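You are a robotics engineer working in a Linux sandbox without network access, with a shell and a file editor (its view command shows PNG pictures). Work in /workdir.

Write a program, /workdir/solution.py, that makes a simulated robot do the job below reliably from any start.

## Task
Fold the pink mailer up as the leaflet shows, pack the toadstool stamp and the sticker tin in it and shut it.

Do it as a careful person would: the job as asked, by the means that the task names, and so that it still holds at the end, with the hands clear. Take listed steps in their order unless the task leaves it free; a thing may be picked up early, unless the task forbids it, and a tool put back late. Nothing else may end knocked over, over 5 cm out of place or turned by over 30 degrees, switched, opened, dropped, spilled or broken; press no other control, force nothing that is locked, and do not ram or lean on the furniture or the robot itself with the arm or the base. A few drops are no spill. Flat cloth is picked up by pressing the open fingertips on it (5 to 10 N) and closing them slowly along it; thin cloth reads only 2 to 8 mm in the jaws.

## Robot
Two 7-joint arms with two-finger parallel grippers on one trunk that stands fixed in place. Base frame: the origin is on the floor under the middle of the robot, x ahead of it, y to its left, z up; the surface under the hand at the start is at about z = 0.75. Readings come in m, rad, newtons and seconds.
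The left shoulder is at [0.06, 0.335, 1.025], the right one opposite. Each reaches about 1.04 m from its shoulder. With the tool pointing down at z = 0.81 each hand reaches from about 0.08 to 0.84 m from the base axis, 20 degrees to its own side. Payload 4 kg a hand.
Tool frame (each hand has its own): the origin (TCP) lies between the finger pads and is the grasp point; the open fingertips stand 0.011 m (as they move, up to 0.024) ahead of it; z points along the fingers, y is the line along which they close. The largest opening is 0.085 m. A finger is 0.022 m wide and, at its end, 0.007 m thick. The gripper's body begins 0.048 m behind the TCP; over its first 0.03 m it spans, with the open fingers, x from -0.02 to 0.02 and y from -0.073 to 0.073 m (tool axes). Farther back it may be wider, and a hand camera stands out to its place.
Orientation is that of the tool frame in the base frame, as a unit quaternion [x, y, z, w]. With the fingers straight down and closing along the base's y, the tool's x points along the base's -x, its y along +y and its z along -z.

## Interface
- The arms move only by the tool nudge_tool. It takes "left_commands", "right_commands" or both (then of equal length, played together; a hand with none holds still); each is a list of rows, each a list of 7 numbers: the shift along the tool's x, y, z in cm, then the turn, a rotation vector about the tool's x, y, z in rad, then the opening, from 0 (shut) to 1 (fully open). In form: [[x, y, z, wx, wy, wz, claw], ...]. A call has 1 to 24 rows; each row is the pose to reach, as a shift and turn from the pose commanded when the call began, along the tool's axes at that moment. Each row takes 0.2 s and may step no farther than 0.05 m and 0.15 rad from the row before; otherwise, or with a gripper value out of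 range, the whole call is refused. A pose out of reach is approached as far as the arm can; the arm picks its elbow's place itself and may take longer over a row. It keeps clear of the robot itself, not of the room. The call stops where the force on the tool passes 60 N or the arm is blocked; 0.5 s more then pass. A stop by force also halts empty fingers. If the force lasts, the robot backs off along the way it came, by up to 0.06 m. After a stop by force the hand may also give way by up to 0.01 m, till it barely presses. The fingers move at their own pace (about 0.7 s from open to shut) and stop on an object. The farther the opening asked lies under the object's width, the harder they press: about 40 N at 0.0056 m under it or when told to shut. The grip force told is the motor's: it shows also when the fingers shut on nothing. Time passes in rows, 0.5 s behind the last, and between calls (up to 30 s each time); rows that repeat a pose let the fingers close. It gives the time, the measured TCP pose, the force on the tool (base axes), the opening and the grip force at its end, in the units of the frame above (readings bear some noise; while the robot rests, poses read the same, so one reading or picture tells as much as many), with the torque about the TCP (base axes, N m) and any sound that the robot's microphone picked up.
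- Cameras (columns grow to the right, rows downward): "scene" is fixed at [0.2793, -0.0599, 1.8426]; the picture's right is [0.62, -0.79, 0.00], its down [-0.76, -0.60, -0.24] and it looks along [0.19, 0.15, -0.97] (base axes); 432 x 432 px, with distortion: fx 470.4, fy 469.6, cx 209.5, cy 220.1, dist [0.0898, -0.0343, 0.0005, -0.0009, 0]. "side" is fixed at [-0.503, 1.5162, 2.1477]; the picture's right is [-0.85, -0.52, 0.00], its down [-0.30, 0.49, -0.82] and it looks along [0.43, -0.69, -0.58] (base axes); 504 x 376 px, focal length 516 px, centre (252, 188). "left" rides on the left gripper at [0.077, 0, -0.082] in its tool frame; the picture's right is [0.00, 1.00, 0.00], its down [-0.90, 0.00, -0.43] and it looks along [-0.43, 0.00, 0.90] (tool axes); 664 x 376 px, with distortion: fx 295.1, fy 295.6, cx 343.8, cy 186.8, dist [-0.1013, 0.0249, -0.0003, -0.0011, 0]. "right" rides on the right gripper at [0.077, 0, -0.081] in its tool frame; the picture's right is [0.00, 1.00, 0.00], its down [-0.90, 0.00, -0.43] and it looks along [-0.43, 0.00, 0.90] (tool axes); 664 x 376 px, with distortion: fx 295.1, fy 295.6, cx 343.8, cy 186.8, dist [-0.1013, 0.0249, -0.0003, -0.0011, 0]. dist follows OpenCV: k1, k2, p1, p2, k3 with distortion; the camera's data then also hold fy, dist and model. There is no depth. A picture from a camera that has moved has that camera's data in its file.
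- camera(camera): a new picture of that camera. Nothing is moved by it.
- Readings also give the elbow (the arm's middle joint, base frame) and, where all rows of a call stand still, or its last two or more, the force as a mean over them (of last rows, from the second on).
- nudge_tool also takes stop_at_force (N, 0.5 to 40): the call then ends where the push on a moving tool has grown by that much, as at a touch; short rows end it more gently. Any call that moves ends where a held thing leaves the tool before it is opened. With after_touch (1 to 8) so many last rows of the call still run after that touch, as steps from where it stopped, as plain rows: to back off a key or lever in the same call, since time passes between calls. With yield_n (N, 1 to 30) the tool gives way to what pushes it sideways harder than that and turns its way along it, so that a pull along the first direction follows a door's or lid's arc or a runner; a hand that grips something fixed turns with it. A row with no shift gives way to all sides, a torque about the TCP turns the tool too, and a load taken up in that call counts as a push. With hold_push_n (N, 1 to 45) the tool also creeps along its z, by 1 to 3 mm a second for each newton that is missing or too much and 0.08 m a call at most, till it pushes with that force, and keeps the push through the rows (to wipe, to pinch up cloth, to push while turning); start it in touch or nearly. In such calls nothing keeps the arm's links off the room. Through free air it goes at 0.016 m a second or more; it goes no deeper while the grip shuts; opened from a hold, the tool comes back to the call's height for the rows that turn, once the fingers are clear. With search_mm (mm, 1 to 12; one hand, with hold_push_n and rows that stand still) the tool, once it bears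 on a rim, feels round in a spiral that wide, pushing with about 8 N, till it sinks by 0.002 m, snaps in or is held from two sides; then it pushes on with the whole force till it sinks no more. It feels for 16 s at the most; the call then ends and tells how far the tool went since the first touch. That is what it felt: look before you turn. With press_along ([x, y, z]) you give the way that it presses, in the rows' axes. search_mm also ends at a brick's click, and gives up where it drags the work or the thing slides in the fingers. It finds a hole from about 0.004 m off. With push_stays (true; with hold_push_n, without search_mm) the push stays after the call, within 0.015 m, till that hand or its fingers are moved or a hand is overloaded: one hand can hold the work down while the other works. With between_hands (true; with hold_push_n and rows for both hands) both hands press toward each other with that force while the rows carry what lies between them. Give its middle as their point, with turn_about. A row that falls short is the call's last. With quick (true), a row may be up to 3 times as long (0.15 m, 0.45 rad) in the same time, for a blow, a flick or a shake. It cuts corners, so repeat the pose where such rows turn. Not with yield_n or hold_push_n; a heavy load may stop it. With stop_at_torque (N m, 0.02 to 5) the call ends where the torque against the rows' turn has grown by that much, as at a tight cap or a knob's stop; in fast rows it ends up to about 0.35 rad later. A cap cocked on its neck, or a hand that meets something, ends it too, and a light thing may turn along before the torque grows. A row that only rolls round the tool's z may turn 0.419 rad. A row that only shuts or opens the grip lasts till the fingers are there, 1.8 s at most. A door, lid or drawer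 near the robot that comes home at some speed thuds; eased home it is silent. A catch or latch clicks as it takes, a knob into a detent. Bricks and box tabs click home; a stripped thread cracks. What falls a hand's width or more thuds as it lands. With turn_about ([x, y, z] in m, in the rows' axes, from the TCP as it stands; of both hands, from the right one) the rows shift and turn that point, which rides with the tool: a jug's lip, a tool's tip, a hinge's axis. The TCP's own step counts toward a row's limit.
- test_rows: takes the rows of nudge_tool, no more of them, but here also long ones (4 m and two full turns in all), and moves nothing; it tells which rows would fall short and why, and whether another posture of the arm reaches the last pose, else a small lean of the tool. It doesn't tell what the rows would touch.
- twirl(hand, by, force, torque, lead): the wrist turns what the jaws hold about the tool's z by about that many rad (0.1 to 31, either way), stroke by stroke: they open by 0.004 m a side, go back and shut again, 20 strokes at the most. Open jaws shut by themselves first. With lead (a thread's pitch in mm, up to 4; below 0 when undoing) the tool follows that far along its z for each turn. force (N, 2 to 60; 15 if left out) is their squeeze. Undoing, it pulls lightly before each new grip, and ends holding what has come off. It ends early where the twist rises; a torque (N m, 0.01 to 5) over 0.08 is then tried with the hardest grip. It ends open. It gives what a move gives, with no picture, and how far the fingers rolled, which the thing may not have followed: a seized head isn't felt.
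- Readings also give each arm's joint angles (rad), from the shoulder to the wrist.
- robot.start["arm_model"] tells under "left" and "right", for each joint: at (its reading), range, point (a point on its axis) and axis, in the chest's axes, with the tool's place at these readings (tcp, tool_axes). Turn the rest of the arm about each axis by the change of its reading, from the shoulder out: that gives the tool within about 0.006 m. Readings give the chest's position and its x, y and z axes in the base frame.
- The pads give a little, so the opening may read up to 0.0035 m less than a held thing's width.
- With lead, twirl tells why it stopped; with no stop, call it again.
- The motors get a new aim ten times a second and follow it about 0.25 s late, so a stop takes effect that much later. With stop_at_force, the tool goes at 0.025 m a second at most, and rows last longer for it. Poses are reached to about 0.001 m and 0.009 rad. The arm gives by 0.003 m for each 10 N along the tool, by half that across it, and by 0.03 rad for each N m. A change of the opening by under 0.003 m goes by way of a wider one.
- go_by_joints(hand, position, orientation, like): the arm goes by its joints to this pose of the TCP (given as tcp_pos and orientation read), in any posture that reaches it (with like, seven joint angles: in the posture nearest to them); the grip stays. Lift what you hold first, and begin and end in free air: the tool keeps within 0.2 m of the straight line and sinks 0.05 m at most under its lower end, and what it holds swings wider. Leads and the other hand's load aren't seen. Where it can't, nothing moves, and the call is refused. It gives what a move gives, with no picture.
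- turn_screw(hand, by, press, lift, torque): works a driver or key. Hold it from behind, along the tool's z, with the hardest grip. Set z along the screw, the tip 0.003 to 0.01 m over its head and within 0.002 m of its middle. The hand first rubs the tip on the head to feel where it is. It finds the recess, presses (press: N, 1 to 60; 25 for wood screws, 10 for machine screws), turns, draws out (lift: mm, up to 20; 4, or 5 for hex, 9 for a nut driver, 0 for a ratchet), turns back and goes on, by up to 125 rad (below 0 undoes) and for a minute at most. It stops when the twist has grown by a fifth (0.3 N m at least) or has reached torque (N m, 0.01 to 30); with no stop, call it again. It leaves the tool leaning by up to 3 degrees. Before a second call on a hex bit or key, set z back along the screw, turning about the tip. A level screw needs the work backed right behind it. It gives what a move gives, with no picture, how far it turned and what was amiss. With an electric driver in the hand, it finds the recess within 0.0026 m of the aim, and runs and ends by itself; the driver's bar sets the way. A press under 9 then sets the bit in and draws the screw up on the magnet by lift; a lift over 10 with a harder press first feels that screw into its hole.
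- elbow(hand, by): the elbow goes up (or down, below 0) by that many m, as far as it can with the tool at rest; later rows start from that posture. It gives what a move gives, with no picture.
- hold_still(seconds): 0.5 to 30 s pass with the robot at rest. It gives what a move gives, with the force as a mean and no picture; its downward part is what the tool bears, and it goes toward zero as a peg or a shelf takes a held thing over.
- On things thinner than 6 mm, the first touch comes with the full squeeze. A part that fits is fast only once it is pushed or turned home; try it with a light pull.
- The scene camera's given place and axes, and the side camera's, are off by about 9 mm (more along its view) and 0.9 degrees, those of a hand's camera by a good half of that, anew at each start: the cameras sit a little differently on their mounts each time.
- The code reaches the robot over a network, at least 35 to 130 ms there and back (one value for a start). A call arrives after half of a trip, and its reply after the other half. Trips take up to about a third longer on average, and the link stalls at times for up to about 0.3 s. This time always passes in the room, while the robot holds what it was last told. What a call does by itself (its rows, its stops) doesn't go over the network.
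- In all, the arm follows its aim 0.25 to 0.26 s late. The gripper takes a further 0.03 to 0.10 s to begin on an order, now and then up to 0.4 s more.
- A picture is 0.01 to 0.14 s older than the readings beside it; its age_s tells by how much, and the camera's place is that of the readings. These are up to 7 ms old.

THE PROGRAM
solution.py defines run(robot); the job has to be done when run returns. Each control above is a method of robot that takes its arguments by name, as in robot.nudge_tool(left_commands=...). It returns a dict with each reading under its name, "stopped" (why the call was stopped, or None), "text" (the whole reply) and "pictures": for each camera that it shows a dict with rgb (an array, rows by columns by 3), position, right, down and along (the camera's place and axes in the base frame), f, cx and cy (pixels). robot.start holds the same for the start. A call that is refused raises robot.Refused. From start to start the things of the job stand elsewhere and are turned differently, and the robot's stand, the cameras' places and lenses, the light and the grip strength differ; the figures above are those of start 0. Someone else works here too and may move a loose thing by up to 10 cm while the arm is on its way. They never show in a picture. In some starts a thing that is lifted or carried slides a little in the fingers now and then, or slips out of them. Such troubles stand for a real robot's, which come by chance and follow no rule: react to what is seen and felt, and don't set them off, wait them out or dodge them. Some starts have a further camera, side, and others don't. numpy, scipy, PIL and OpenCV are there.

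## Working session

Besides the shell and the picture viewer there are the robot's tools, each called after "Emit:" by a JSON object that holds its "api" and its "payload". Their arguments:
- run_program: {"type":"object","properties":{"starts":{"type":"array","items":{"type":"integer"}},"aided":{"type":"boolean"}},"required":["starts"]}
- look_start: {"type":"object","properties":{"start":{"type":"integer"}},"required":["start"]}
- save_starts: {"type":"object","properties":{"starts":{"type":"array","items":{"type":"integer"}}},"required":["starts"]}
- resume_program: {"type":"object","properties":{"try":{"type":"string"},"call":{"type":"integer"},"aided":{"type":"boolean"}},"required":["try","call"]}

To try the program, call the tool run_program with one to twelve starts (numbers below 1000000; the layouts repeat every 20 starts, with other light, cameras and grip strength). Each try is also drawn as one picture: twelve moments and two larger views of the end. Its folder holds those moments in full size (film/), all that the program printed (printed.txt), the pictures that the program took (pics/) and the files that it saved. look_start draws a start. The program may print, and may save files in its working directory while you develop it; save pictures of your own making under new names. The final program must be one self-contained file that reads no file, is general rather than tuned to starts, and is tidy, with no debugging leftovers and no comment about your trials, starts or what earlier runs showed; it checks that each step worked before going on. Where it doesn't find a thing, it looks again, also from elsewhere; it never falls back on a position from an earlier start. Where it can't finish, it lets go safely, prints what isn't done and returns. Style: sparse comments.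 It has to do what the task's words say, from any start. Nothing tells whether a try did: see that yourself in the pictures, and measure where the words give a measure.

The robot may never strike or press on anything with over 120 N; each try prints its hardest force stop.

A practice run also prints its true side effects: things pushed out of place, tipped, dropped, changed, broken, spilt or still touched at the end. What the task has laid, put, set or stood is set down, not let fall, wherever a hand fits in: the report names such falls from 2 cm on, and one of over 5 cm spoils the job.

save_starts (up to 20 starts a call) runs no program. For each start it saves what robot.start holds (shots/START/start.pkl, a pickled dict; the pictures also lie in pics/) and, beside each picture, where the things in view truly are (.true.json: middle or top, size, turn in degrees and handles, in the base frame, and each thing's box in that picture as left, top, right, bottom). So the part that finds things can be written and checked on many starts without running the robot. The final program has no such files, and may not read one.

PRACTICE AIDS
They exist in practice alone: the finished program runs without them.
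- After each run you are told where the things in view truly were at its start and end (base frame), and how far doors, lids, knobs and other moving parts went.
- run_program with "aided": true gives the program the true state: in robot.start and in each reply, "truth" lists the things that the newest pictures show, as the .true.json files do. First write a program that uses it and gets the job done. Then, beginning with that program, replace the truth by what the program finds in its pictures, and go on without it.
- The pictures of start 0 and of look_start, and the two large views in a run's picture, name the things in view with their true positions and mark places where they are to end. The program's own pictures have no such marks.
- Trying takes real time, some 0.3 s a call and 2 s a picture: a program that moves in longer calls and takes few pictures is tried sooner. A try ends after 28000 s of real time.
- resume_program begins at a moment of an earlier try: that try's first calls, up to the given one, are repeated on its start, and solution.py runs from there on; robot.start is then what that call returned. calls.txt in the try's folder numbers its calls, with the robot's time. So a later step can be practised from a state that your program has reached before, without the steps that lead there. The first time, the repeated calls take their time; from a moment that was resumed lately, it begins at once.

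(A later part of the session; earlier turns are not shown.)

```bash
cd /workdir; for r in 028_start24 028_start26 028_start29; do echo == $r; grep -n -A32 "> click the right" runs/$r/printed.txt | head -34 | cut -c1-230; done
```

```text
== 028_start24
80:[243] > click the right inner wall home
81-[248] ear 2.9 l [85.5 23.6 31.8] F [ 0.  -0.1 -0.1] 522,70 3 t0 bw=75 fw=81 lbe=89 lfe=89 liw=1 low=42 lwt=1 rbe=86 rfe=90
82-[250] pressed l [86.2 20.  21.8] F [ 0.3 -0.5  4.3] 526,70 4 t0 bw=91 fw=81 lbe=88 lfe=89 liw=1 low=41 lwt=1 rbe=86 rfe=90
83-[251] pressed l [86.  20.  21.5] F [ 1.7 -2.4  9.8] 527,70 3 t0 bw=91 fw=81 lbe=88 lfe=89 liw=1 low=41 lwt=1 rbe=87 rfe=90
84-[253] poke r [ 39.7 -61.4  41. ] F [0.2 0.1 0.3] 527,70 4 t0 bw=91 fw=88 lbe=88 lfe=89 liw=1 low=41 lwt=1 rbe=87 rfe=90 row=41
85-[256] 92 r [126.1  -4.3 102.7] F [0.5 0.1 0.1] 526,71 2 t0 bw=91 lbe=89 lfe=89 liw=1 low=41 lwt=1 rfe=90 riw=5 rlw=-1 row=88 rwt=6
86-[257] 144 r [87.5 -4.5 19. ] F [-1.8  0.3  1.2] 525,71 2 t0 bw=91 lbe=89 lfe=89 liw=1 low=41 lwt=1 rbe=90 rfe=90 riw=44 row=90 rwt=99
87-[258] shut 33.7 r [80.6 -3.6 22.1] F [-0.8  0.4  1.3] 527,70 3 t0 fw=86 lbe=88 lfe=89 liw=1 low=41 lwt=1 rbe=90 rfe=90 riw=55 row=90 rwt=98
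88-[259] shut 22.7 r [82.1 -3.6 21.9] F [-4.   1.1 -0.1] 527,68 3 t0 fw=86 lbe=88 lfe=89 liw=1 low=41 lwt=1 rbe=89 rfe=89 riw=63 row=89 rwt=98
89-[260] shut 20.3 r [83.4 -3.1 23. ] F [-2.6 -0.3  1.3] 527,68 3 t0 fw=86 lbe=88 lfe=89 liw=1 low=41 lwt=1 rbe=89 rfe=89 riw=77 row=89 rwt=88
90-[261] shut 17.1 r [85.  -2.4 24. ] F [-1.  -1.8  2.3] 528,68 3 t0 fw=86 lbe=88 lfe=89 liw=1 low=41 lwt=1 rbe=89 rfe=89 riw=90 row=89 rwt=79
91-[262] shut 16.8 r [85.2 -2.3 23.5] F [-1.4 -2.   3. ] 528,68 3 t0 fw=86 lbe=88 lfe=89 liw=1 low=41 lwt=1 rbe=89 rfe=89 riw=91 row=89 rwt=78
92-[263] down 16.8 r [85.4 -2.3 22.8] F [ 1.7 -4.3 11. ] 528,68 3 t0 fw=86 lbe=88 lfe=89 liw=1 low=41 lwt=1 rbe=90 rfe=89 riw=92 row=89 rwt=77
93-[271] SEEN 526,71 3 wall-=86 wall+=86 ear+-=90 ear++=88 outer+=50 top+=60 inner+=93 ear--=90 ear-+=88 outer-=34 1.000
94:[271] > click the right inner wall home
95-[276] ear 3.3 l [81.4 33.9 48.6] F [ 0.4  2.3 25.1] 526,68 2 t0 bw=85 fw=86 lbe=91 lfe=89 liw=1 low=33 lwt=1 rbe=86 riw=51
96-[278] pressed l [81.8 29.2 47. ] F [-0.7  3.7 16.1] 527,68 3 t0 bw=88 fw=86 lbe=90 lfe=89 liw=1 low=33 lwt=1 rbe=86 rfe=89
97-[279] pressed l [82.1 29.5 47.4] F [ 0.1  0.7 16.6] 527,67 3 t0 bw=88 fw=86 lbe=90 lfe=89 liw=1 low=33 lwt=1 rbe=86 rfe=89
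98-[281] poke r [ 40.1 -60.6  41.7] F [-0.  -0.2 -0.2] 530,66 5 t0 bw=87 fw=92 lbe=88 lfe=89 liw=1 low=33 lwt=1 l=1 rfe=89 riw=51 row=50
99-[284] 92 r [128.1  -2.7 102.2] F [-0.3  0.1  0. ] 533,64 7 t0 bw=87 lbe=85 lfe=89 liw=1 low=33 lwt=1 rfe=89 riw=51 rlw=-1 row=50 rwt=56
100-[285] 144 r [89.4 -0.7 22.1] F [-0.1  2.4  6.6] 535,68 8 t0 fw=86 lbe=86 lfe=89 liw=1 low=33 lwt=1 rbe=87 rfe=86 riw=52 row=52 rwt=66
101-[286] shut 51.5 r [82.9 -2.2 26.4] F [4.2 0.3 6.4] 535,68 7 t0 fw=86 lbe=86 lfe=89 liw=1 low=33 lwt=1 rbe=86 rfe=90 riw=44 row=57 rwt=68
102-[287] shut 51.5 r [84.5 -2.4 26.7] F [3.2 1.1 5. ] 535,68 7 t0 fw=86 lbe=86 lfe=89 liw=1 low=33 lwt=1 rbe=86 rfe=90 riw=44 row=56 rwt=67
103-[288] shut 51.5 r [85.6 -2.2 25.9] F [3.1 0.6 4.8] 535,68 7 t0 fw=86 lbe=86 lfe=89 liw=1 low=33 lwt=1 rbe=86 rfe=90 riw=44 row=54 rwt=68
104-[289] shut 51.5 r [85.8 -2.2 26. ] F [3.1 1.  4.7] 535,68 7 t0 fw=86 lbe=86 lfe=89 liw=1 low=33 lwt=1 rbe=86 rfe=90 riw=44 row=54 rwt=68
105-[290] shut 51.4 r [86.  -2.3 26. ] F [ 3.7 -0.9  5. ] 535,68 7 t0 fw=86 lbe=86 lfe=89 liw=1 low=33 lwt=1 rbe=86 rfe=90 riw=44 row=54 rwt=69
106-[291] down 50.7 r [88.9 -1.8 22.6] F [ 7.7 -2.9 11.4] 535,68 7 t0 fw=86 lbe=86 lfe=89 liw=1 low=33 lwt=1 rbe=86 rfe=91 riw=43 row=50 rwt=76
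107-[293]   STOP stopped in row 4 (right hand): the held thing left the tool; the commanded pose is now the measured one
108-[300] SEEN 536,67 7 wall-=85 wall+=86 ear+-=90 ear++=88 outer+=37 top+=42 inner+=91 ear--=89 ear-+=89 outer-=34 1.000
109:[300] > click the right inner wall home
110-[305] ear 3.1 l [82.3 35.6 48.2] F [ 0.7  1.9 26.4] 535,65 6 t1 bw=84 fw=86 lbe=91 lfe=89 liw=1 low=33 lwt=1 rbe=86 rfe=90
111-[307] pressed l [82.5 31.9 46.9] F [-0.4  3.7 17.7] 535,65 7 t0 bw=88 fw=86 lbe=91 lfe=89 liw=1 low=33 lwt=1 rbe=86 rfe=90
112-[308] pressed l [83.3 32.  47.3] F [-0.9  1.8 15.5] 535,66 7 t0 bw=87 fw=86 lbe=90 lfe=89 liw=1 low=33 lwt=1 rbe=86 rfe=90
113-[310] poke r [ 40.  -63.1  39.5] F [-0.1 -0.2  0. ] 540,63 10 t0 bw=86 fw=88 lbe=87 lfe=89 liw=1 low=33 lwt=1 l=2 rfe=90 riw=47 row=40
== 028_start26
73:[226] > click the right inner wall home
74-[231] ear 2.9 l [86.1 25.2 31.6] F [ 0.2  0.  -0.1] 518,72 2 t0 bw=75 fw=80 lbe=90 lfe=90 liw=1 low=42 lwt=1 rbe=86 rfe=90 tf=1
75-[233] pressed l [85.6 20.8 22.8] F [ 0.5 -1.9  6. ] 523,70 3 t0 bw=91 fw=80 lbe=88 lfe=90 liw=1 low=41 lwt=1 rbe=86 rfe=90 tf=1
76-[234] pressed l [85.6 20.8 22.6] F [ 0.6 -2.9  9.7] 523,70 3 t0 bw=91 fw=80 lbe=88 lfe=90 liw=1 low=41 lwt=1 rbe=87 rfe=90 tf=1
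77-[236] poke r [ 40.3 -59.1  41.9] F [ 0.5  0.1 -0.2] 524,69 4 t0 bw=91 fw=89 lbe=87 lfe=90 liw=1 low=41 lwt=1 rbe=87 rfe=90 row=41
78-[239] 92 r [125.9  -2.5 102.3] F [0.8 0.1 0.4] 524,69 4 t0 bw=91 lbe=88 lfe=90 liw=1 low=41 lwt=1 rfe=90 riw=6 rlw=-2 row=89 rwt=7
79-[240] 144 r [87.7 -3.  20. ] F [-2.   0.9  1.3] 524,70 3 t0 bw=91 lbe=88 lfe=90 liw=1 low=41 lwt=1 rbe=90 rfe=90 riw=42 row=90 rwt=99
80-[241] shut 33.4 r [79.7 -3.1 23.1] F [-1.6  0.4  0.9] 525,69 4 t0 fw=86 lbe=87 lfe=90 liw=1 low=41 lwt=1 rbe=90 rfe=90 riw=52 row=90 rwt=99
81-[242] shut 23.6 r [81.9 -3.7 23.3] F [-3.5  0.5  0. ] 524,69 4 t0 fw=86 lbe=87 lfe=90 liw=1 low=41 lwt=1 rbe=90 rfe=89 riw=62 row=90 rwt=98
82-[243] shut 20.8 r [83.3 -3.2 23.8] F [-1.4 -1.9  2. ] 524,69 4 t0 fw=86 lbe=87 lfe=90 liw=1 low=41 lwt=1 rbe=89 rfe=89 riw=74 row=89 rwt=89
83-[244] shut 17.8 r [84.2 -3.4 24.2] F [-0.4 -3.1  3.7] 525,69 4 t0 fw=86 lbe=87 lfe=90 liw=1 low=41 lwt=1 rbe=89 rfe=89 riw=87 row=89 rwt=81
84-[245] shut 17.7 r [84.4 -3.2 24.2] F [-0.2 -2.8  3.3] 525,69 4 t0 fw=86 lbe=87 lfe=90 liw=1 low=41 lwt=1 rbe=89 rfe=89 riw=88 row=89 rwt=80
85-[246] down 17.3 r [84.4 -3.2 23.8] F [ 2.7 -6.5 13.8] 525,69 4 t0 fw=86 lbe=87 lfe=90 liw=1 low=41 lwt=1 rbe=90 rfe=89 riw=90 row=89 rwt=79
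86-[254] SEEN 524,70 4 wall-=86 wall+=85 ear+-=92 ear++=85 outer+=50 top+=47 inner+=95 ear--=92 ear-+=88 outer-=33 1.000
87:[254] > click the right inner wall home
88-[259] ear 3.1 l [82.2 33.9 48.2] F [ 0.2  2.3 21.8] 525,69 3 t1 bw=84 fw=86 lbe=91 lfe=90 liw=1 low=32 lwt=1 rbe=86 riw=49 tf=1
89-[261] pressed l [82.2 29.9 46.4] F [-0.6  2.8 17.5] 525,69 3 t0 bw=88 fw=86 lbe=90 lfe=90 liw=1 low=32 lwt=1 rbe=86 rfe=89 tf=1
90-[262] pressed l [82.8 29.6 46.5] F [-0.4  2.5 14.9] 525,69 4 t0 bw=88 fw=86 lbe=90 lfe=90 liw=1 low=32 lwt=1 rbe=86 rfe=89 tf=1
91-[264] poke r [ 40.  -59.2  41.9] F [ 0.6 -1.4  0.5] 529,67 6 t1 bw=88 fw=93 lbe=88 lfe=90 liw=1 low=32 lwt=1 rfe=89 riw=49 row=50
92-[267] 92 r [125.8  -3.1 102.4] F [ 0.1 -0.1 -0.3] 530,66 8 t0 bw=87 lbe=86 lfe=90 liw=1 low=32 lwt=1 rfe=89 riw=49 rlw=-1 row=50 rwt=56
93-[268] 144 r [88.6  0.4 22.3] F [0.7 1.4 5.7] 532,69 8 t0 fw=86 lbe=86 lfe=90 liw=1 low=32 lwt=1 rbe=86 rfe=83 riw=51 row=50 rwt=68
94-[269] shut 49.5 r [83.7 -1.3 27.4] F [ 4.7 -0.5  7.1] 532,69 8 t0 fw=86 lbe=86 lfe=90 liw=1 low=32 lwt=1 rbe=86 rfe=85 riw=39 row=54 rwt=72
95-[270] shut 49.5 r [85.6 -1.2 26.6] F [3.4 0.5 4.7] 532,69 8 t0 fw=86 lbe=86 lfe=90 liw=1 low=32 lwt=1 rbe=86 rfe=85 riw=40 row=52 rwt=72
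96-[271] shut 48.8 r [86.2 -0.9 27.3] F [2.3 0.7 3.6] 532,69 8 t0 fw=86 lbe=86 lfe=90 liw=1 low=32 lwt=1 rbe=86 rfe=85 riw=40 row=52 rwt=71
97-[272] shut 48.8 r [86.6 -1.  26.8] F [2.6 0.9 3.7] 532,69 8 t0 fw=86 lbe=86 lfe=90 liw=1 low=32 lwt=1 rbe=86 rfe=85 riw=40 row=52 rwt=71
98-[273] shut 48.5 r [87.3 -1.3 26.6] F [2.7 1.6 3.8] 531,69 8 t0 fw=86 lbe=86 lfe=90 liw=1 low=32 lwt=1 rbe=86 rfe=85 riw=41 row=51 rwt=71
99-[274] down 47.9 r [89.2 -1.1 22.9] F [ 6.6 -1.2  8.3] 531,69 8 t0 fw=86 lbe=86 lfe=90 liw=1 low=32 lwt=1 rbe=86 rfe=85 riw=36 row=46 rwt=82
100-[276]   STOP stopped in row 4 (right hand): the held thing left the tool; the commanded pose is now the measured one
101-[283] SEEN 531,68 7 wall-=85 wall+=85 ear+-=92 ear++=85 outer+=39 top+=47 inner+=86 ear--=92 ear-+=88 outer-=33 1.000
102:[283] > click the right inner wall home
103-[288] ear 3.4 l [82.4 34.4 48.4] F [ 1.4  2.8 24.4] 531,66 7 t0 bw=84 fw=86 lbe=91 lfe=90 liw=1 low=32 lwt=1 rbe=86 rfe=85
104-[290] pressed l [82.4 31.  47.4] F [-0.8  2.5 17.2] 531,66 7 t0 bw=87 fw=86 lbe=90 lfe=90 liw=1 low=32 lwt=1 l=1 rbe=86 rfe=85
105-[291] pressed l [83.2 30.9 47.5] F [-0.6  1.8 14.9] 531,66 7 t0 bw=87 fw=86 lbe=90 lfe=90 liw=1 low=32 lwt=1 l=1 rbe=86 rfe=85
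106-[293] poke r [ 41.4 -62.8  38.3] F [-0.  -0.4 -0.3] 533,65 9 t0 bw=86 fw=92 lbe=88 lfe=90 liw=1 low=32 lwt=1 l=2 rfe=88 riw=49 row=40
== 028_start29
75:[229] > click the right inner wall home
76-[234] ear 3.0 l [85.7 26.6 32.1] F [0.1 0.2 0.6] 522,71 1 t0 bw=74 fw=79 lbe=90 lfe=91 liw=1 low=42 lwt=1 rbe=87 rfe=90
77-[236] pressed l [85.6 19.5 22.5] F [ 0.1 -1.9  6. ] 526,68 4 t0 bw=91 fw=79 lbe=87 lfe=91 liw=1 low=41 lwt=1 rbe=87 rfe=90
78-[237] pressed l [85.6 19.5 22.2] F [ 0.6 -4.2 11.3] 526,68 4 t0 bw=91 fw=79 lbe=87 lfe=91 liw=1 low=41 lwt=1 rbe=87 rfe=90
79-[239] poke r [ 39.5 -59.6  42.8] F [-0.1 -0.2 -0. ] 527,68 4 t0 bw=92 fw=88 lbe=87 lfe=91 liw=1 low=40 lwt=1 rbe=87 rfe=90 row=41
80-[242] 92 r [125.7  -3.6 101.4] F [ 0.8 -0.4  0.2] 527,68 4 t0 bw=92 lbe=88 lfe=91 liw=1 low=40 lwt=1 rfe=90 riw=8 rlw=-2 row=87 rwt=8
81-[243] 144 r [86.6 -3.8 19.5] F [-0.9  0.6  1.8] 527,69 3 t0 fw=86 lbe=88 lfe=91 liw=1 low=40 lwt=1 rbe=90 rfe=90 riw=75 row=90 rwt=67
82-[244] shut 33.9 r [80.  -2.3 22.5] F [-0.7 -0.3  0.9] 528,68 4 t0 fw=86 lbe=87 lfe=91 liw=1 low=40 lwt=1 rbe=90 rfe=90 riw=85 row=90 rwt=67
83-[245] shut 22.5 r [82.9 -2.7 22.4] F [-1.6 -0.  -0.2] 528,68 4 t0 fw=86 lbe=87 lfe=90 liw=1 low=40 lwt=1 rbe=90 rfe=90 riw=97 row=89 rwt=66
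84-[246] shut 14.4 r [86.2 -2.5 21.9] F [ 2.3 -0.6  0.8] 528,68 4 t0 fw=86 lbe=87 lfe=90 liw=1 low=40 lwt=1 rbe=90 rfe=90 riw=108 row=90 rwt=66
85-[247] shut 10.0 r [87.  -3.5 21.8] F [ 3.  -1.8  0.3] 528,69 4 t0 fw=86 lbe=88 lfe=90 liw=1 low=40 lwt=1 rbe=90 rfe=90 riw=114 row=90 rwt=66
86-[248] shut 9.6 r [85.8 -5.4 21.5] F [ 3.5 -2.8  1.2] 527,70 3 t0 fw=86 lbe=88 lfe=90 liw=1 low=40 lwt=1 rbe=90 rfe=90 riw=114 row=90 rwt=66
87-[249] down 9.6 r [85.7 -5.1 21.2] F [ 5.6 -6.8  9.9] 527,70 3 t0 fw=86 lbe=88 lfe=90 liw=1 low=40 lwt=1 rbe=90 rfe=90 riw=115 row=90 rwt=65
88-[257] SEEN 527,72 3 wall-=85 wall+=85 ear+-=90 ear++=88 outer+=50 top+=25 inner+=92 ear--=93 ear-+=88 outer-=35 1.000
89:[257] > click the right inner wall home
90-[262] ear 3.0 l [85.7 25.9 31.9] F [ 0.3 -0.1  0.3] 530,72 3 t0 bw=82 fw=86 lbe=89 lfe=90 liw=1 low=34 lwt=1 rbe=86 rfe=89
91-[264] pressed l [85.5 23.6 28.7] F [-0.2 -3.3  8.8] 531,71 4 t0 bw=88 fw=86 lbe=89 lfe=90 liw=1 low=34 lwt=1 rbe=86 rfe=89
92-[265] pressed l [85.4 23.7 28.5] F [ 0.3 -1.9  8.8] 531,71 4 t0 bw=88 fw=86 lbe=89 lfe=90 liw=1 low=34 lwt=1 rbe=86 rfe=89
93-[267] poke r [ 39.2 -59.6  41.2] F [ 0.5 -0.6  0.2] 532,71 4 t0 bw=88 fw=92 lbe=88 lfe=90 liw=1 low=34 lwt=1 rfe=89 riw=66 row=51 rwt=37
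94-[270] 92 r [123.9  -4.4 104.3] F [-0.3  0.   0.3] 532,71 4 t0 bw=88 lbe=88 lfe=90 liw=1 low=34 lwt=1 rfe=89 riw=66 rlw=-1 row=51 rwt=37
95-[271] 144 r [89.2 -1.4 21.7] F [0.3 1.3 6.7] 534,75 4 t0 bw=89 lbe=89 lfe=90 liw=1 low=34 lwt=1 rbe=87 rfe=83 riw=69 row=46 rwt=52
96-[272] shut 40.9 r [82.4 -1.6 25.9] F [4.  0.7 5.4] 533,75 4 t0 lbe=89 lfe=90 liw=1 low=34 lwt=1 rbe=87 rfe=90 riw=66 rlw=-1 row=46 rwt=56
97-[273] shut 35.1 r [85.5 -3.  24.4] F [ 2.9 -0.2  3.4] 532,75 4 t0 lbe=90 lfe=90 liw=1 low=34 lwt=1 rbe=87 rfe=88 riw=68 rlw=-1 row=38 rwt=55
98-[274] shut 35.1 r [85.5 -3.  24.8] F [ 2.7 -0.3  2.8] 532,75 4 t0 lbe=90 lfe=90 liw=1 low=34 lwt=1 rbe=87 rfe=88 riw=69 rlw=-1 row=39 rwt=55
99-[275] shut 35.1 r [86.  -3.  24.6] F [1.7 0.5 1.9] 532,75 4 t0 lbe=90 lfe=90 liw=1 low=34 lwt=1 rbe=87 rfe=87 riw=69 rlw=-1 row=38 rwt=54
100-[276] shut 35.1 r [86.  -3.3 24.6] F [ 2.3 -0.1  2.3] 532,75 4 t0 lbe=90 lfe=90 liw=1 low=34 lwt=1 rbe=87 rfe=87 riw=69 rlw=-1 row=38 rwt=54
101-[277] down 35.1 r [86.4 -3.1 24.1] F [ 6.3 -3.8 13.1] 532,75 4 t0 lbe=90 lfe=90 liw=1 low=34 lwt=1 rbe=87 rfe=86 riw=68 rlw=-1 row=38 rwt=56
102-[285] SEEN 532,75 4 wall-=86 wall+=85 ear+-=90 ear++=88 outer+=41 top+=38 inner+=71 ear--=93 ear-+=88 outer-=35 1.000
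103:[285] > click the right inner wall home
104-[290] ear 2.8 l [85.7 26.8 33.2] F [ 0.1 -0.  -0.1] 534,75 4 t0 bw=82 fw=86 lbe=89 lfe=90 liw=1 low=34 lwt=1 rbe=87 rfe=90
105-[292] pressed l [85.4 24.3 29.6] F [ 1.3 -2.5  7.1] 535,75 5 t0 bw=88 fw=86 lbe=89 lfe=90 liw=1 low=34 lwt=1 rbe=87 rfe=90
106-[293] pressed l [85.4 24.2 29.4] F [ 0.3 -2.2  9.6] 535,75 5 t0 bw=88 fw=86 lbe=89 lfe=90 liw=1 low=34 lwt=1 rbe=87 rfe=90
107-[295] poke r [ 41.6 -61.5  41.5] F [ 0.1 -0.6 -0.1] 536,74 5 t0 bw=88 fw=90 lbe=88 lfe=90 liw=1 low=34 lwt=1 rfe=90 riw=66 row=44
108-[298] 92 r [124.1  -3.7 101.8] F [-0.   0.2 -0.1] 536,74 5 t0 bw=88 lbe=88 lfe=90 liw=1 low=34 lwt=1 rfe=90 riw=66 rlw=-1 row=44 rwt=39
```

```bash
cd /workdir; sed -n 44,82p runs/026_start5/printed.txt | cut -c1-220; grep -n -A32 "def roll_side" v/fold_026.py; grep -n -A20 "def hold_ear" v/fold_026.py
```

```text
[273] 180 l [ 38.6  44.6 100.4] F [ 0.4 -1.6 -0.6] 527,-2 2 t0 fw=86 lbe=90 llw=172 lwt=82 l=-5 rbe=90 rfe=90 riw=99 rlw=91 row=90 rwt=81
[274] off l [146.4  19.9 170.2] F [ 0.1 -0.1  0.2] 526,-1 3 t0 bw=89 fw=86 llw=91 lwt=82 l=-2 rbe=90 rfe=90 riw=99 rlw=91 row=90 rwt=81
[280] where [0.525, -0.001] 3.0 525,-1 3 t0 lbe=90 lfe=89 liw=97 llw=91 low=90 lwt=82 rfe=90 riw=98 rlw=91 row=90 rwt=81
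[283] wall 9.3 l [ 84.7 -20.3  31.3] F [ 0.3 -1.   3.6] 527,-1 3 t0 bw=89 fw=86 lbe=90 lfe=90 liw=98 llw=91 low=90 lwt=83 l=-1 rfe=90 riw=98 rwt=81
[285] tuck 2.8 r [ 11.   61.  184.2] F [0.4 0.1 0.3] 527,-2 3 t0 bw=89 fw=86 lbe=90 lfe=90 liw=98 llw=91 low=90 lwt=83 l=-1 rlw=91 rwt=81
[286] 30 r [ 11.2  51.8 182.1] F [-1.3 -2.   0.3] 528,-2 3 t0 bw=89 fw=86 lbe=90 lfe=90 liw=98 llw=91 low=90 lwt=83 rlw=91 rwt=81 tf=29
[287] 60 r [ 12.2  48.3 175.2] F [-0.5 -2.5  0.6] 528,-3 3 t0 bw=89 fw=86 lbe=90 lfe=89 liw=98 llw=91 low=90 lwt=83 l=-4 rlw=91 rwt=81 tf=62
[288] 84 r [ 11.5  49.  166.3] F [-0.8 -1.9  2.3] 528,-2 3 t0 bw=88 fw=86 lbe=90 lfe=89 liw=98 llw=91 low=90 lwt=83 l=-5 rlw=91 rwt=81 tf=88
[290] off r [ 57.8   8.4 229.4] F [ 1.  -0.2 -0.4] 526,-2 3 t0 bw=88 fw=86 lbe=90 lfe=90 liw=98 llw=91 low=90 lwt=83 l=-1 riw=98 rlw=91 tf=44
[296] where [0.527, -0.002] 3.1 527,-2 3 t0 lbe=90 lfe=89 liw=96 llw=91 low=90 lwt=83 rfe=89 riw=98 rlw=91 row=90 rwt=81 tf=44
[299] press l [ 93.7 -15.4  59.7] F [ 1.9 -2.6  9.1] 527,-2 3 t0 bw=88 fw=86 lbe=90 lfe=90 liw=96 llw=91 low=90 lwt=83 rlw=91 rwt=81 tf=44
[300] press l [ 93.7 -15.4  59.6] F [ 1.9 -3.7 15.8] 527,-2 3 t0 bw=88 fw=86 lbe=90 lfe=90 liw=96 llw=91 low=90 lwt=83 rlw=91 rwt=81 tf=44
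[301] start r [  5.3  57.6 206.9] F [ 0.6  0.3 -0.7] 527,-2 3 t0 bw=88 fw=86 lbe=90 lfe=90 liw=96 llw=91 low=90 lwt=83 rlw=91 rwt=81 tf=44
[302] (0, 75) g46 r [  5.6  34.  177.5] F [-0.  -0.6  1.9] 527,-2 3 t0 bw=88 fw=86 lbe=90 lfe=90 liw=96 llw=91 low=90 lwt=83 l=6 rlw=91 rwt=81 tf=68
[303] (2, 106) g44 r [  6.3  32.  154.4] F [ 0.4 -0.4  3.2] 527,-2 3 t0 bw=88 fw=86 lbe=90 lfe=90 liw=96 llw=91 low=90 lwt=83 l=6 rlw=91 rwt=81 tf=101
[304] (25, 108) g41 r [  5.2   1.8 137.2] F [-1.4  0.2  3.7] 527,-2 3 t0 bw=91 fw=86 lbe=90 lfe=90 liw=96 llw=91 low=90 lwt=83 l=22 rlw=91 rwt=82 tf=108
[305] (48, 110) g40 r [  6.  -21.4 111. ] F [-0.5 -1.6  3.9] 527,-2 3 t0 fw=86 lbe=90 lfe=90 liw=96 llw=91 low=90 lwt=83 l=46 riw=98 rlw=91 rwt=82 tf=108
[306] (60, 110) g40 r [  6.7 -29.8  94.5] F [-0.7 -0.6  2. ] 527,-2 3 t0 fw=86 lbe=90 lfe=90 liw=96 llw=91 low=90 lwt=83 l=58 rfe=89 rlw=91 rwt=82 tf=107
[307] (72, 108) g36 r [  6.6 -32.4  80.9] F [0.6 0.9 2.3] 527,-2 3 t0 fw=86 lbe=90 lfe=90 liw=96 llw=91 low=90 lwt=83 l=69 rfe=89 rlw=91 rwt=82 tf=111
[308] let r [  5.6 -51.7  70.1] F [1.1 1.4 2.2] 527,-2 3 t0 fw=85 lbe=90 lfe=90 liw=96 llw=91 low=90 lwt=83 l=70 rfe=89 rlw=91 rwt=82 tf=100
[309] 88 r [  6.  -58.4  62.4] F [-0.1  0.1  0.3] 527,-2 3 t0 fw=85 lbe=90 lfe=90 liw=96 llw=91 low=90 lwt=83 l=86 rfe=89 rlw=91 rwt=82 tf=93
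[310] up r [  6.5 -58.2 112.5] F [-0.4  0.  -0.6] 527,-2 3 t0 fw=85 lbe=90 lfe=90 liw=96 llw=91 low=90 lwt=83 l=86 rfe=89 rlw=91 rwt=82 tf=93
[312] home r [ -0.2 -35.6  61.8] F [-0.1  0.5  1.2] 527,-2 3 t0 fw=85 lbe=90 lfe=90 liw=96 llw=91 low=90 lwt=83 l=91 rfe=89 rlw=91 rwt=82 tf=88
[313] up r [ -0.3 -36.6 145.6] F [ 0.4 -0.6 -0.3] 527,-2 3 t0 bw=91 fw=85 lbe=90 lfe=90 liw=96 llw=91 low=90 lwt=83 l=91 rlw=91 rwt=82 tf=88
[319] where [0.527, -0.002] 3.0 527,-2 3 t0 lbe=90 lfe=89 liw=96 llw=91 low=90 lwt=83 rbe=90 rfe=89 riw=98 rlw=91 row=90 rwt=82
[321] where [0.527, -0.002] 3.0 527,-2 3 t0 lbe=90 lfe=89 liw=96 llw=91 low=90 lwt=83 rbe=90 rfe=89 riw=98 rlw=91 row=90 rwt=82
228:def roll_side(arms, s, rest):
229-    gap = 66.0
230-    def finger(u, w, lean, edge=-7.0):
231-        """The inner fingertip's back edge (-7) or pad edge (0) at (u, w)."""
232-        R = attitude(lean, -3, 180)
233-        return Pose(vec(u, -3, w) + rot(V, lean) @ U * (gap / 2 - edge), R, gap)
234-    flap, L = SIDE_FLAP, SIDE_FLAP.length
235-    path = [finger(*(flap.point(a, L, CARD / 2) - rot(V, 10) @ W * 16)[::2], 10) for a in np.arange(rest - 14, 80, 7)]
236-    arms.move(s, path[0].moved(u=10, w=70), path[0].moved(u=10))
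237-    path += [finger(*flap.point(a, 108, CARD / 2)[::2], 10) for a in (84, 92)]
238-    arms.move(s, *path, rest=2); rep(arms, s, '92', True)
239-    def rolled(a, r=48):
240-        c, n = cs(a)
241-        return finger(85 - r * n + 2 * c, 62 + r * c + 2 * n, 10, np.interp(a, (70, 110), (-7, 0)))
242-    for part in ((12, 24, 36, 48), (60, 72), (84, 96), (108, 120), (132, 144)):
243-        arms.move(s, *map(rolled, part), rest=2); rep(arms, s, f'{part[-1]} g{arms.width(s):.0f}')
244-    for g, u in ((34, 80), (22, 83), (16, 84), (10, 85), (0, 85)):
245-        arms.move(s, Pose((u, -3, 22), (0, -3, 180), g), step=3, rest=3); rep(arms, s, f'shut {arms.width(s):.1f}')
246-    arms.move(s, Pose((85, -3, 16), (0, -3, 180), 0), step=3, rest=3); rep(arms, s, f'down {arms.width(s):.1f}')
247-    arms.move(s, Pose((78, -3, 22), (0, -3, 180), 40), step=3, rest=3); rep(arms, s, 'open')
248-    arms.move(s, Pose((78, -3, 120), (0, -3, 180), 40)); rep(arms, s, 'up')
207:def hold_ear(arms, s):
208-    """Pinches a back ear and presses it down, which holds the back wall upright."""
209-    grip = Pose((86, 26, 32), (0, -3, 180), 28)
210-    arms.move(s, grip.moved(w=110), grip); rep(arms, s, 'at ear', True)
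211-    grip = grip.moved(opening=0)
212-    arms.move(s, grip, rest=4); rep(arms, s, f'ear {arms.width(s):.1f}')
213-    crease, turn = vec(0, HALF_DEPTH, CARD / 2), rot(U, 12)
214-    grip = Pose(crease + turn @ (grip.tip - crease), turn @ grip.R)
215-    arms.move(s, grip, turn=3, rest=2); rep(arms, s, 'turned')
216-    for _ in range(2):
217-        grip = grip.moved(*np.clip((arms.force(s) - 12 * W) * vec(0.5, 0.5, 0.4), -5, 5))
218-        arms.move(s, grip, rest=3); rep(arms, s, 'pressed')
219-
220-
221-def right_front_wall(arms, s):
222-    poke = Pose((40, -60, 42), (0, 0, 150))
223-    arms.move(s, poke.moved(v=-30, w=70), poke.moved(v=-30))
224-    arms.move(s, poke, step=8, rest=2); rep(arms, s, 'poke')
225-    arms.move(s, poke.moved(v=-30), poke.moved(v=-30, w=100))
226-
227-
```

```bash
cd /workdir; sed -n 40,66p runs/025_start5/printed.txt | cut -c1-200; sed -n 1,26p runs/026_start5/printed.txt | cut -c1-200; for r in 028_start24 028_start26 028_start29; do grep -B2 "> click the right" runs/$r/printed.txt | head -2 | cut -c1-200; done
```

```text
[159] ramp l [215.8  -0.1  10.8] F [ 0.9 -0.6 -0.1] 519,-3 1 t0 bw=75 fw=81 lbe=87 lfe=90 liw=4 low=7 lwt=4 rbe=89 rfe=90 row=42 rwt=1
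[160] up l [174.4  -0.3  68.2] F [ 0.9  0.1 -0.2] 519,-3 1 t0 bw=75 fw=81 lbe=87 lfe=90 liw=9 low=37 lwt=10 rbe=89 rfe=90 row=42 rwt=1
[161] 92 l [ 96.5   0.2 101.6] F [ 0.7  0.2 -0. ] 519,-3 1 t0 bw=75 fw=81 lbe=88 lfe=90 liw=6 low=87 lwt=6 rbe=89 rfe=90 row=42 rwt=1
[162] off l [234.1   0.6  65. ] F [-1.   1.  -0.2] 519,-3 1 t0 bw=75 fw=81 lbe=87 lfe=90 liw=1 lwt=1 rbe=89 rfe=90 row=42 rwt=1
[167] where [0.519, -0.003] 1.1 519,-3 1 t0 lbe=87 lfe=90 liw=1 low=42 lwt=1 rbe=89 rfe=90 riw=1 row=42 rwt=1
[168] at ear l [86.7 26.5 30.8] F [ 0.3 -0.2  0.2] 519,-3 1 t0 bw=75 fw=81 lbe=87 lfe=90 liw=1 low=42 lwt=1 rbe=89 rfe=90
[169] ear 2.9 l [86.9 26.5 30.5] F [ 0.  -0.2 -0. ] 520,-2 2 t0 bw=75 fw=81 lbe=89 lfe=90 liw=1 low=41 lwt=1 rbe=89 rfe=90
[170] turned l [86.2 20.3 24.8] F [ 0.3  0.1 -0.1] 522,-4 4 t0 bw=87 fw=81 lbe=88 lfe=90 liw=1 low=41 lwt=1 rbe=89 rfe=90
[171] pressed l [85.7 21.6 24.2] F [ 0.5 -2.   6.8] 523,-4 3 t0 bw=88 fw=81 lbe=88 lfe=90 liw=1 low=41 lwt=1 rbe=89 rfe=90
[172] pressed l [85.8 21.5 24.1] F [-0.2 -1.1  8.6] 523,-4 3 t0 bw=88 fw=81 lbe=88 lfe=90 liw=1 low=41 lwt=1 rbe=89 rfe=90
[174] poke r [ 40.7 -59.   41.2] F [ 0.6  0.2 -0.1] 526,-6 5 t0 bw=88 fw=89 lbe=86 lfe=90 liw=1 low=41 lwt=1 rbe=89 rfe=90 row=41
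[177] 92 r [124.5  -2.2 102.6] F [ 0.3 -0.3 -0.2] 526,-5 5 t1 bw=89 lbe=86 lfe=90 liw=1 low=41 lwt=1 rfe=90 riw=5 row=90 rwt=6
[178] 48 g66 r [90.3 -2.7 89.1] F [ 1.3 -0.8  0.9] 525,-5 4 t1 lbe=87 lfe=90 liw=1 low=41 lwt=1 rbe=90 rfe=90 riw=13 row=90 rwt=36
[179] 72 g66 r [78.8 -3.5 72.7] F [ 1.4 -0.4  1.1] 524,-4 4 t0 lbe=87 lfe=90 liw=1 low=41 lwt=1 rbe=90 rfe=90 riw=13 row=90 rwt=58
[180] 96 g66 r [72.2 -3.3 53.3] F [0.3 0.3 1.2] 524,-4 4 t0 lbe=87 lfe=90 liw=1 low=41 lwt=1 rbe=90 rfe=90 riw=11 row=90 rwt=83
[181] 120 g66 r [74.8 -3.2 34.7] F [-1.3  0.3  1.6] 524,-4 4 t0 fw=86 lbe=87 lfe=90 liw=1 low=41 lwt=1 rbe=90 rfe=90 riw=16 row=90 rwt=98
[182] 144 g66 r [88.1 -2.8 18. ] F [-1.5  0.1  1.3] 525,-4 4 t0 bw=88 lbe=87 lfe=90 liw=1 low=41 lwt=1 rbe=90 rfe=90 riw=44 row=90 rwt=99
[183] shut 33.7 r [80.  -2.6 22. ] F [-1.4  0.1  0.5] 525,-5 5 t0 fw=86 lbe=87 lfe=90 liw=1 low=41 lwt=1 rbe=90 rfe=90 riw=53 row=90 rwt=98
[184] shut 23.6 r [82.  -2.6 21.4] F [-2.4  0.  -0.1] 526,-5 5 t0 fw=86 lbe=86 lfe=90 liw=1 low=41 lwt=1 rbe=89 rfe=89 riw=63 row=89 rwt=98
[185] shut 19.4 r [83.5 -3.5 23.4] F [-0.7 -2.4  3.7] 525,-5 4 t0 fw=86 lbe=87 lfe=90 liw=1 low=41 lwt=1 rbe=89 rfe=89 riw=81 row=89 rwt=85
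[186]   !! heard click, click
[186]   STOP stopped in row 4 (right hand): the held thing left the tool; the commanded pose is now the measured one
[187] shut 10.5 r [85.8 -3.6 21.9] F [ 3.2 -1.2 -1.7] 525,-3 4 t0 fw=86 lbe=88 lfe=90 liw=1 low=41 lwt=1 rbe=90 rfe=90 riw=100 row=90 rwt=81
[188] shut 9.8 r [85.8 -4.5 21.8] F [ 1.6 -3.3  0. ] 525,-3 3 t0 fw=86 lbe=88 lfe=90 liw=1 low=41 lwt=1 rbe=90 rfe=90 riw=100 row=90 rwt=81
[189] down 9.8 r [85.9 -4.6 20.9] F [ 4.1 -5.9  9.5] 525,-3 3 t0 fw=86 lbe=88 lfe=90 liw=1 low=41 lwt=1 rbe=90 rfe=90 riw=100 row=90 rwt=81
[190] open r [78.  -2.5 21.9] F [-0.2 -0.1  0. ] 524,-5 3 t0 fw=86 lbe=88 lfe=90 liw=1 low=41 lwt=1 rbe=90 rfe=89 riw=98 row=90 rwt=81
[191] up r [ 77.7  -3.8 122.4] F [0.7 0.7 0.7] 524,-5 3 t0 bw=89 fw=86 lbe=88 lfe=90 liw=1 low=41 lwt=1 rwt=81
[191] up r [ 77.7  -3.8 122.4] F [0.7 0.7 0.7] 524,-5 3 t0 bw=89 fw=86 lbe=88 lfe=90 liw=1 low=41 lwt=1 rwt=81
[196] where [0.522, -0.002] 3.4 522,-2 3 t0 lbe=86 lfe=90 liw=1 low=31 lwt=1 rfe=90 riw=99 row=90 rwt=80
[199] wall 9.5 r [84.1  0.4 31.9] F [0.6 0.  3. ] 523,-1 3 t0 bw=90 fw=86 lbe=86 lfe=90 rbe=90 rfe=90 riw=100 row=90 rwt=80
[201] 92 l [126.5  -4.2 104.1] F [-0.1 -0.   0.1] 522,-1 3 t0 fw=86 lfe=90 liw=4 low=89 lwt=5 rbe=90 rfe=90 riw=100 row=90 rwt=80
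[202] 48 g66 l [91.1 -3.4 89.3] F [ 1.2 -0.7  0.9] 523,-2 3 t0 lbe=90 lfe=90 liw=14 low=90 lwt=32 rbe=90 rfe=90 riw=100 row=90 rwt=80
[203] 72 g66 l [79.7 -3.8 72.4] F [1.  0.3 1.2] 522,-2 3 t0 lbe=90 lfe=90 liw=13 low=90 lwt=58 rbe=90 rfe=90 riw=100 row=90 rwt=80
[204] 96 g66 l [71.1 -3.7 53.1] F [0.5 0.3 0.7] 522,-2 3 t0 lbe=90 lfe=90 liw=11 low=90 lwt=84 rbe=90 rfe=90 riw=100 row=90 rwt=80
[205] 120 g66 l [74.5 -3.9 34.7] F [-0.8  0.5  1.6] 522,-1 3 t0 lbe=90 lfe=90 liw=17 low=90 lwt=98 rbe=90 rfe=90 riw=100 row=90 rwt=80
[206] 144 g66 l [87.3 -3.8 19.8] F [-2.2  0.2  0.7] 522,0 3 t0 lbe=90 lfe=90 liw=42 low=90 lwt=98 rbe=90 rfe=90 riw=100 row=90 rwt=80
[207] shut 34.3 l [79.7 -2.8 21.8] F [-1.6 -0.4  0.9] 523,0 3 t0 lbe=90 lfe=90 liw=54 low=90 lwt=98 rbe=90 rfe=90 riw=100 row=90 rwt=80
[208] shut 22.9 l [81.6 -3.4 22.3] F [-3.1 -0.  -0.5] 522,1 3 t0 lbe=89 lfe=89 liw=63 low=89 lwt=97 rbe=90 rfe=90 riw=100 row=90 rwt=80
[209] shut 18.9 l [83.3 -3.  23. ] F [-1.8 -0.6  2.3] 523,1 3 t0 lbe=89 lfe=89 liw=80 low=89 lwt=86 rbe=90 rfe=90 riw=100 row=90 rwt=80
[210]   !! heard click, click
[210]   STOP stopped in row 4 (left hand): the held thing left the tool; the commanded pose is now the measured one
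[211] shut 9.5 l [86.1 -3.1 22.5] F [ 0.9  0.4 -1. ] 523,-1 3 t1 lbe=90 lfe=90 liw=99 low=90 lwt=81 rbe=90 rfe=90 riw=100 row=90 rwt=81
[212] shut 9.5 l [85.6 -2.6 22.5] F [ 1.8  0.2 -0.3] 523,-1 3 t1 lbe=90 lfe=90 liw=99 low=90 lwt=81 rbe=90 rfe=90 riw=100 row=90 rwt=81
[213] down 9.1 l [85.5 -2.8 20.9] F [ 3.  -1.9  9.1] 523,-2 3 t0 lbe=90 lfe=90 liw=99 low=90 lwt=81 rbe=90 rfe=90 riw=100 row=90 rwt=81
[214] open l [78.5 -3.4 22.1] F [ 0.1  0.  -0.2] 524,-2 3 t0 lbe=90 lfe=90 liw=98 low=90 lwt=82 rbe=90 rfe=90 riw=100 row=90 rwt=81
[215] up l [ 78.8  -3.  120.9] F [ 0.  -0.1 -1.7] 524,-2 3 t0 bw=90 fw=86 lwt=82 rbe=90 rfe=90 riw=100 row=90 rwt=81
[221] where [0.524, -0.002] 3.4 524,-2 3 t0 lbe=90 lfe=90 liw=98 low=90 lwt=82 rfe=90 riw=98 row=90 rwt=81
[222] {'name': 'toadstool stamp', 'centre': [0.508, 0.376, 0.759], 'size': [0.052, 0.04, 0.018], 'yaw': -102.0, 'tilt': 0, 'foot_top_z': [0.75, 0.768]}
[225] picked 39.9 l [378.2   5.6   5.8] F [-0.1  0.3  0.2] 524,-2 3 t0 lbe=90 lfe=90 liw=98 low=90 lwt=82 rfe=90 riw=98 row=90 rwt=81
[228] set l [14.6 -1.4  8.9] F [ 0.2 -0.3  1. ] 524,-2 3 t0 bw=90 fw=86 lbe=90 lfe=90 liw=98 low=90 lwt=82 rfe=90 riw=98 row=90 rwt=81
[229] open l [14.3 -1.9  7.5] F [ 0.3 -0.1 -0.4] 524,-2 3 t0 bw=90 fw=86 lbe=90 lfe=90 liw=98 low=90 lwt=82 rfe=90 riw=98 row=90 rwt=81
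[232] pushed l [18.6 -2.   7.6] F [-0.   0.5  0.6] 524,-1 3 t0 bw=90 fw=86 lbe=90 lfe=90 liw=98 low=90 lwt=82 rfe=90 riw=98 row=90 rwt=81
[237] where [0.524, -0.001] 3.3 524,-1 3 t0 lbe=90 lfe=90 liw=98 low=90 lwt=82 rfe=90 riw=98 row=90 rwt=81
[236] up l [ 96.1   0.2 102. ] F [ 0.5  0.2 -0.4] 520,71 1 t0 bw=76 fw=81 lbe=89 lfe=89 liw=6 low=87 lwt=6 rbe=86 rfe=90 row=42 rwt=1
[243] SEEN 520,71 1 wall-=81 wall+=75 ear+-=90 ear++=88 outer+=42 ear--=90 ear-+=88 outer-=43 1.000
[219] up l [ 95.4  -1.2 102.9] F [0.5 0.  0.1] 517,71 1 t0 bw=75 fw=80 lbe=89 lfe=90 liw=6 low=88 lwt=6 rbe=86 rfe=90 row=42 rwt=1
[226] SEEN 516,71 1 wall-=80 wall+=75 ear+-=92 ear++=85 outer+=42 ear--=92 ear-+=88 outer-=43 1.000
[222] up l [ 96.1   0.2 100.5] F [ 0.4  0.1 -0.3] 521,70 1 t0 bw=74 fw=79 lbe=88 lfe=91 liw=6 low=87 lwt=6 rbe=87 rfe=90 row=41 rwt=1
[229] SEEN 520,70 1 wall-=79 wall+=74 ear+-=90 ear++=88 outer+=42 ear--=93 ear-+=87 outer-=43 1.000
```

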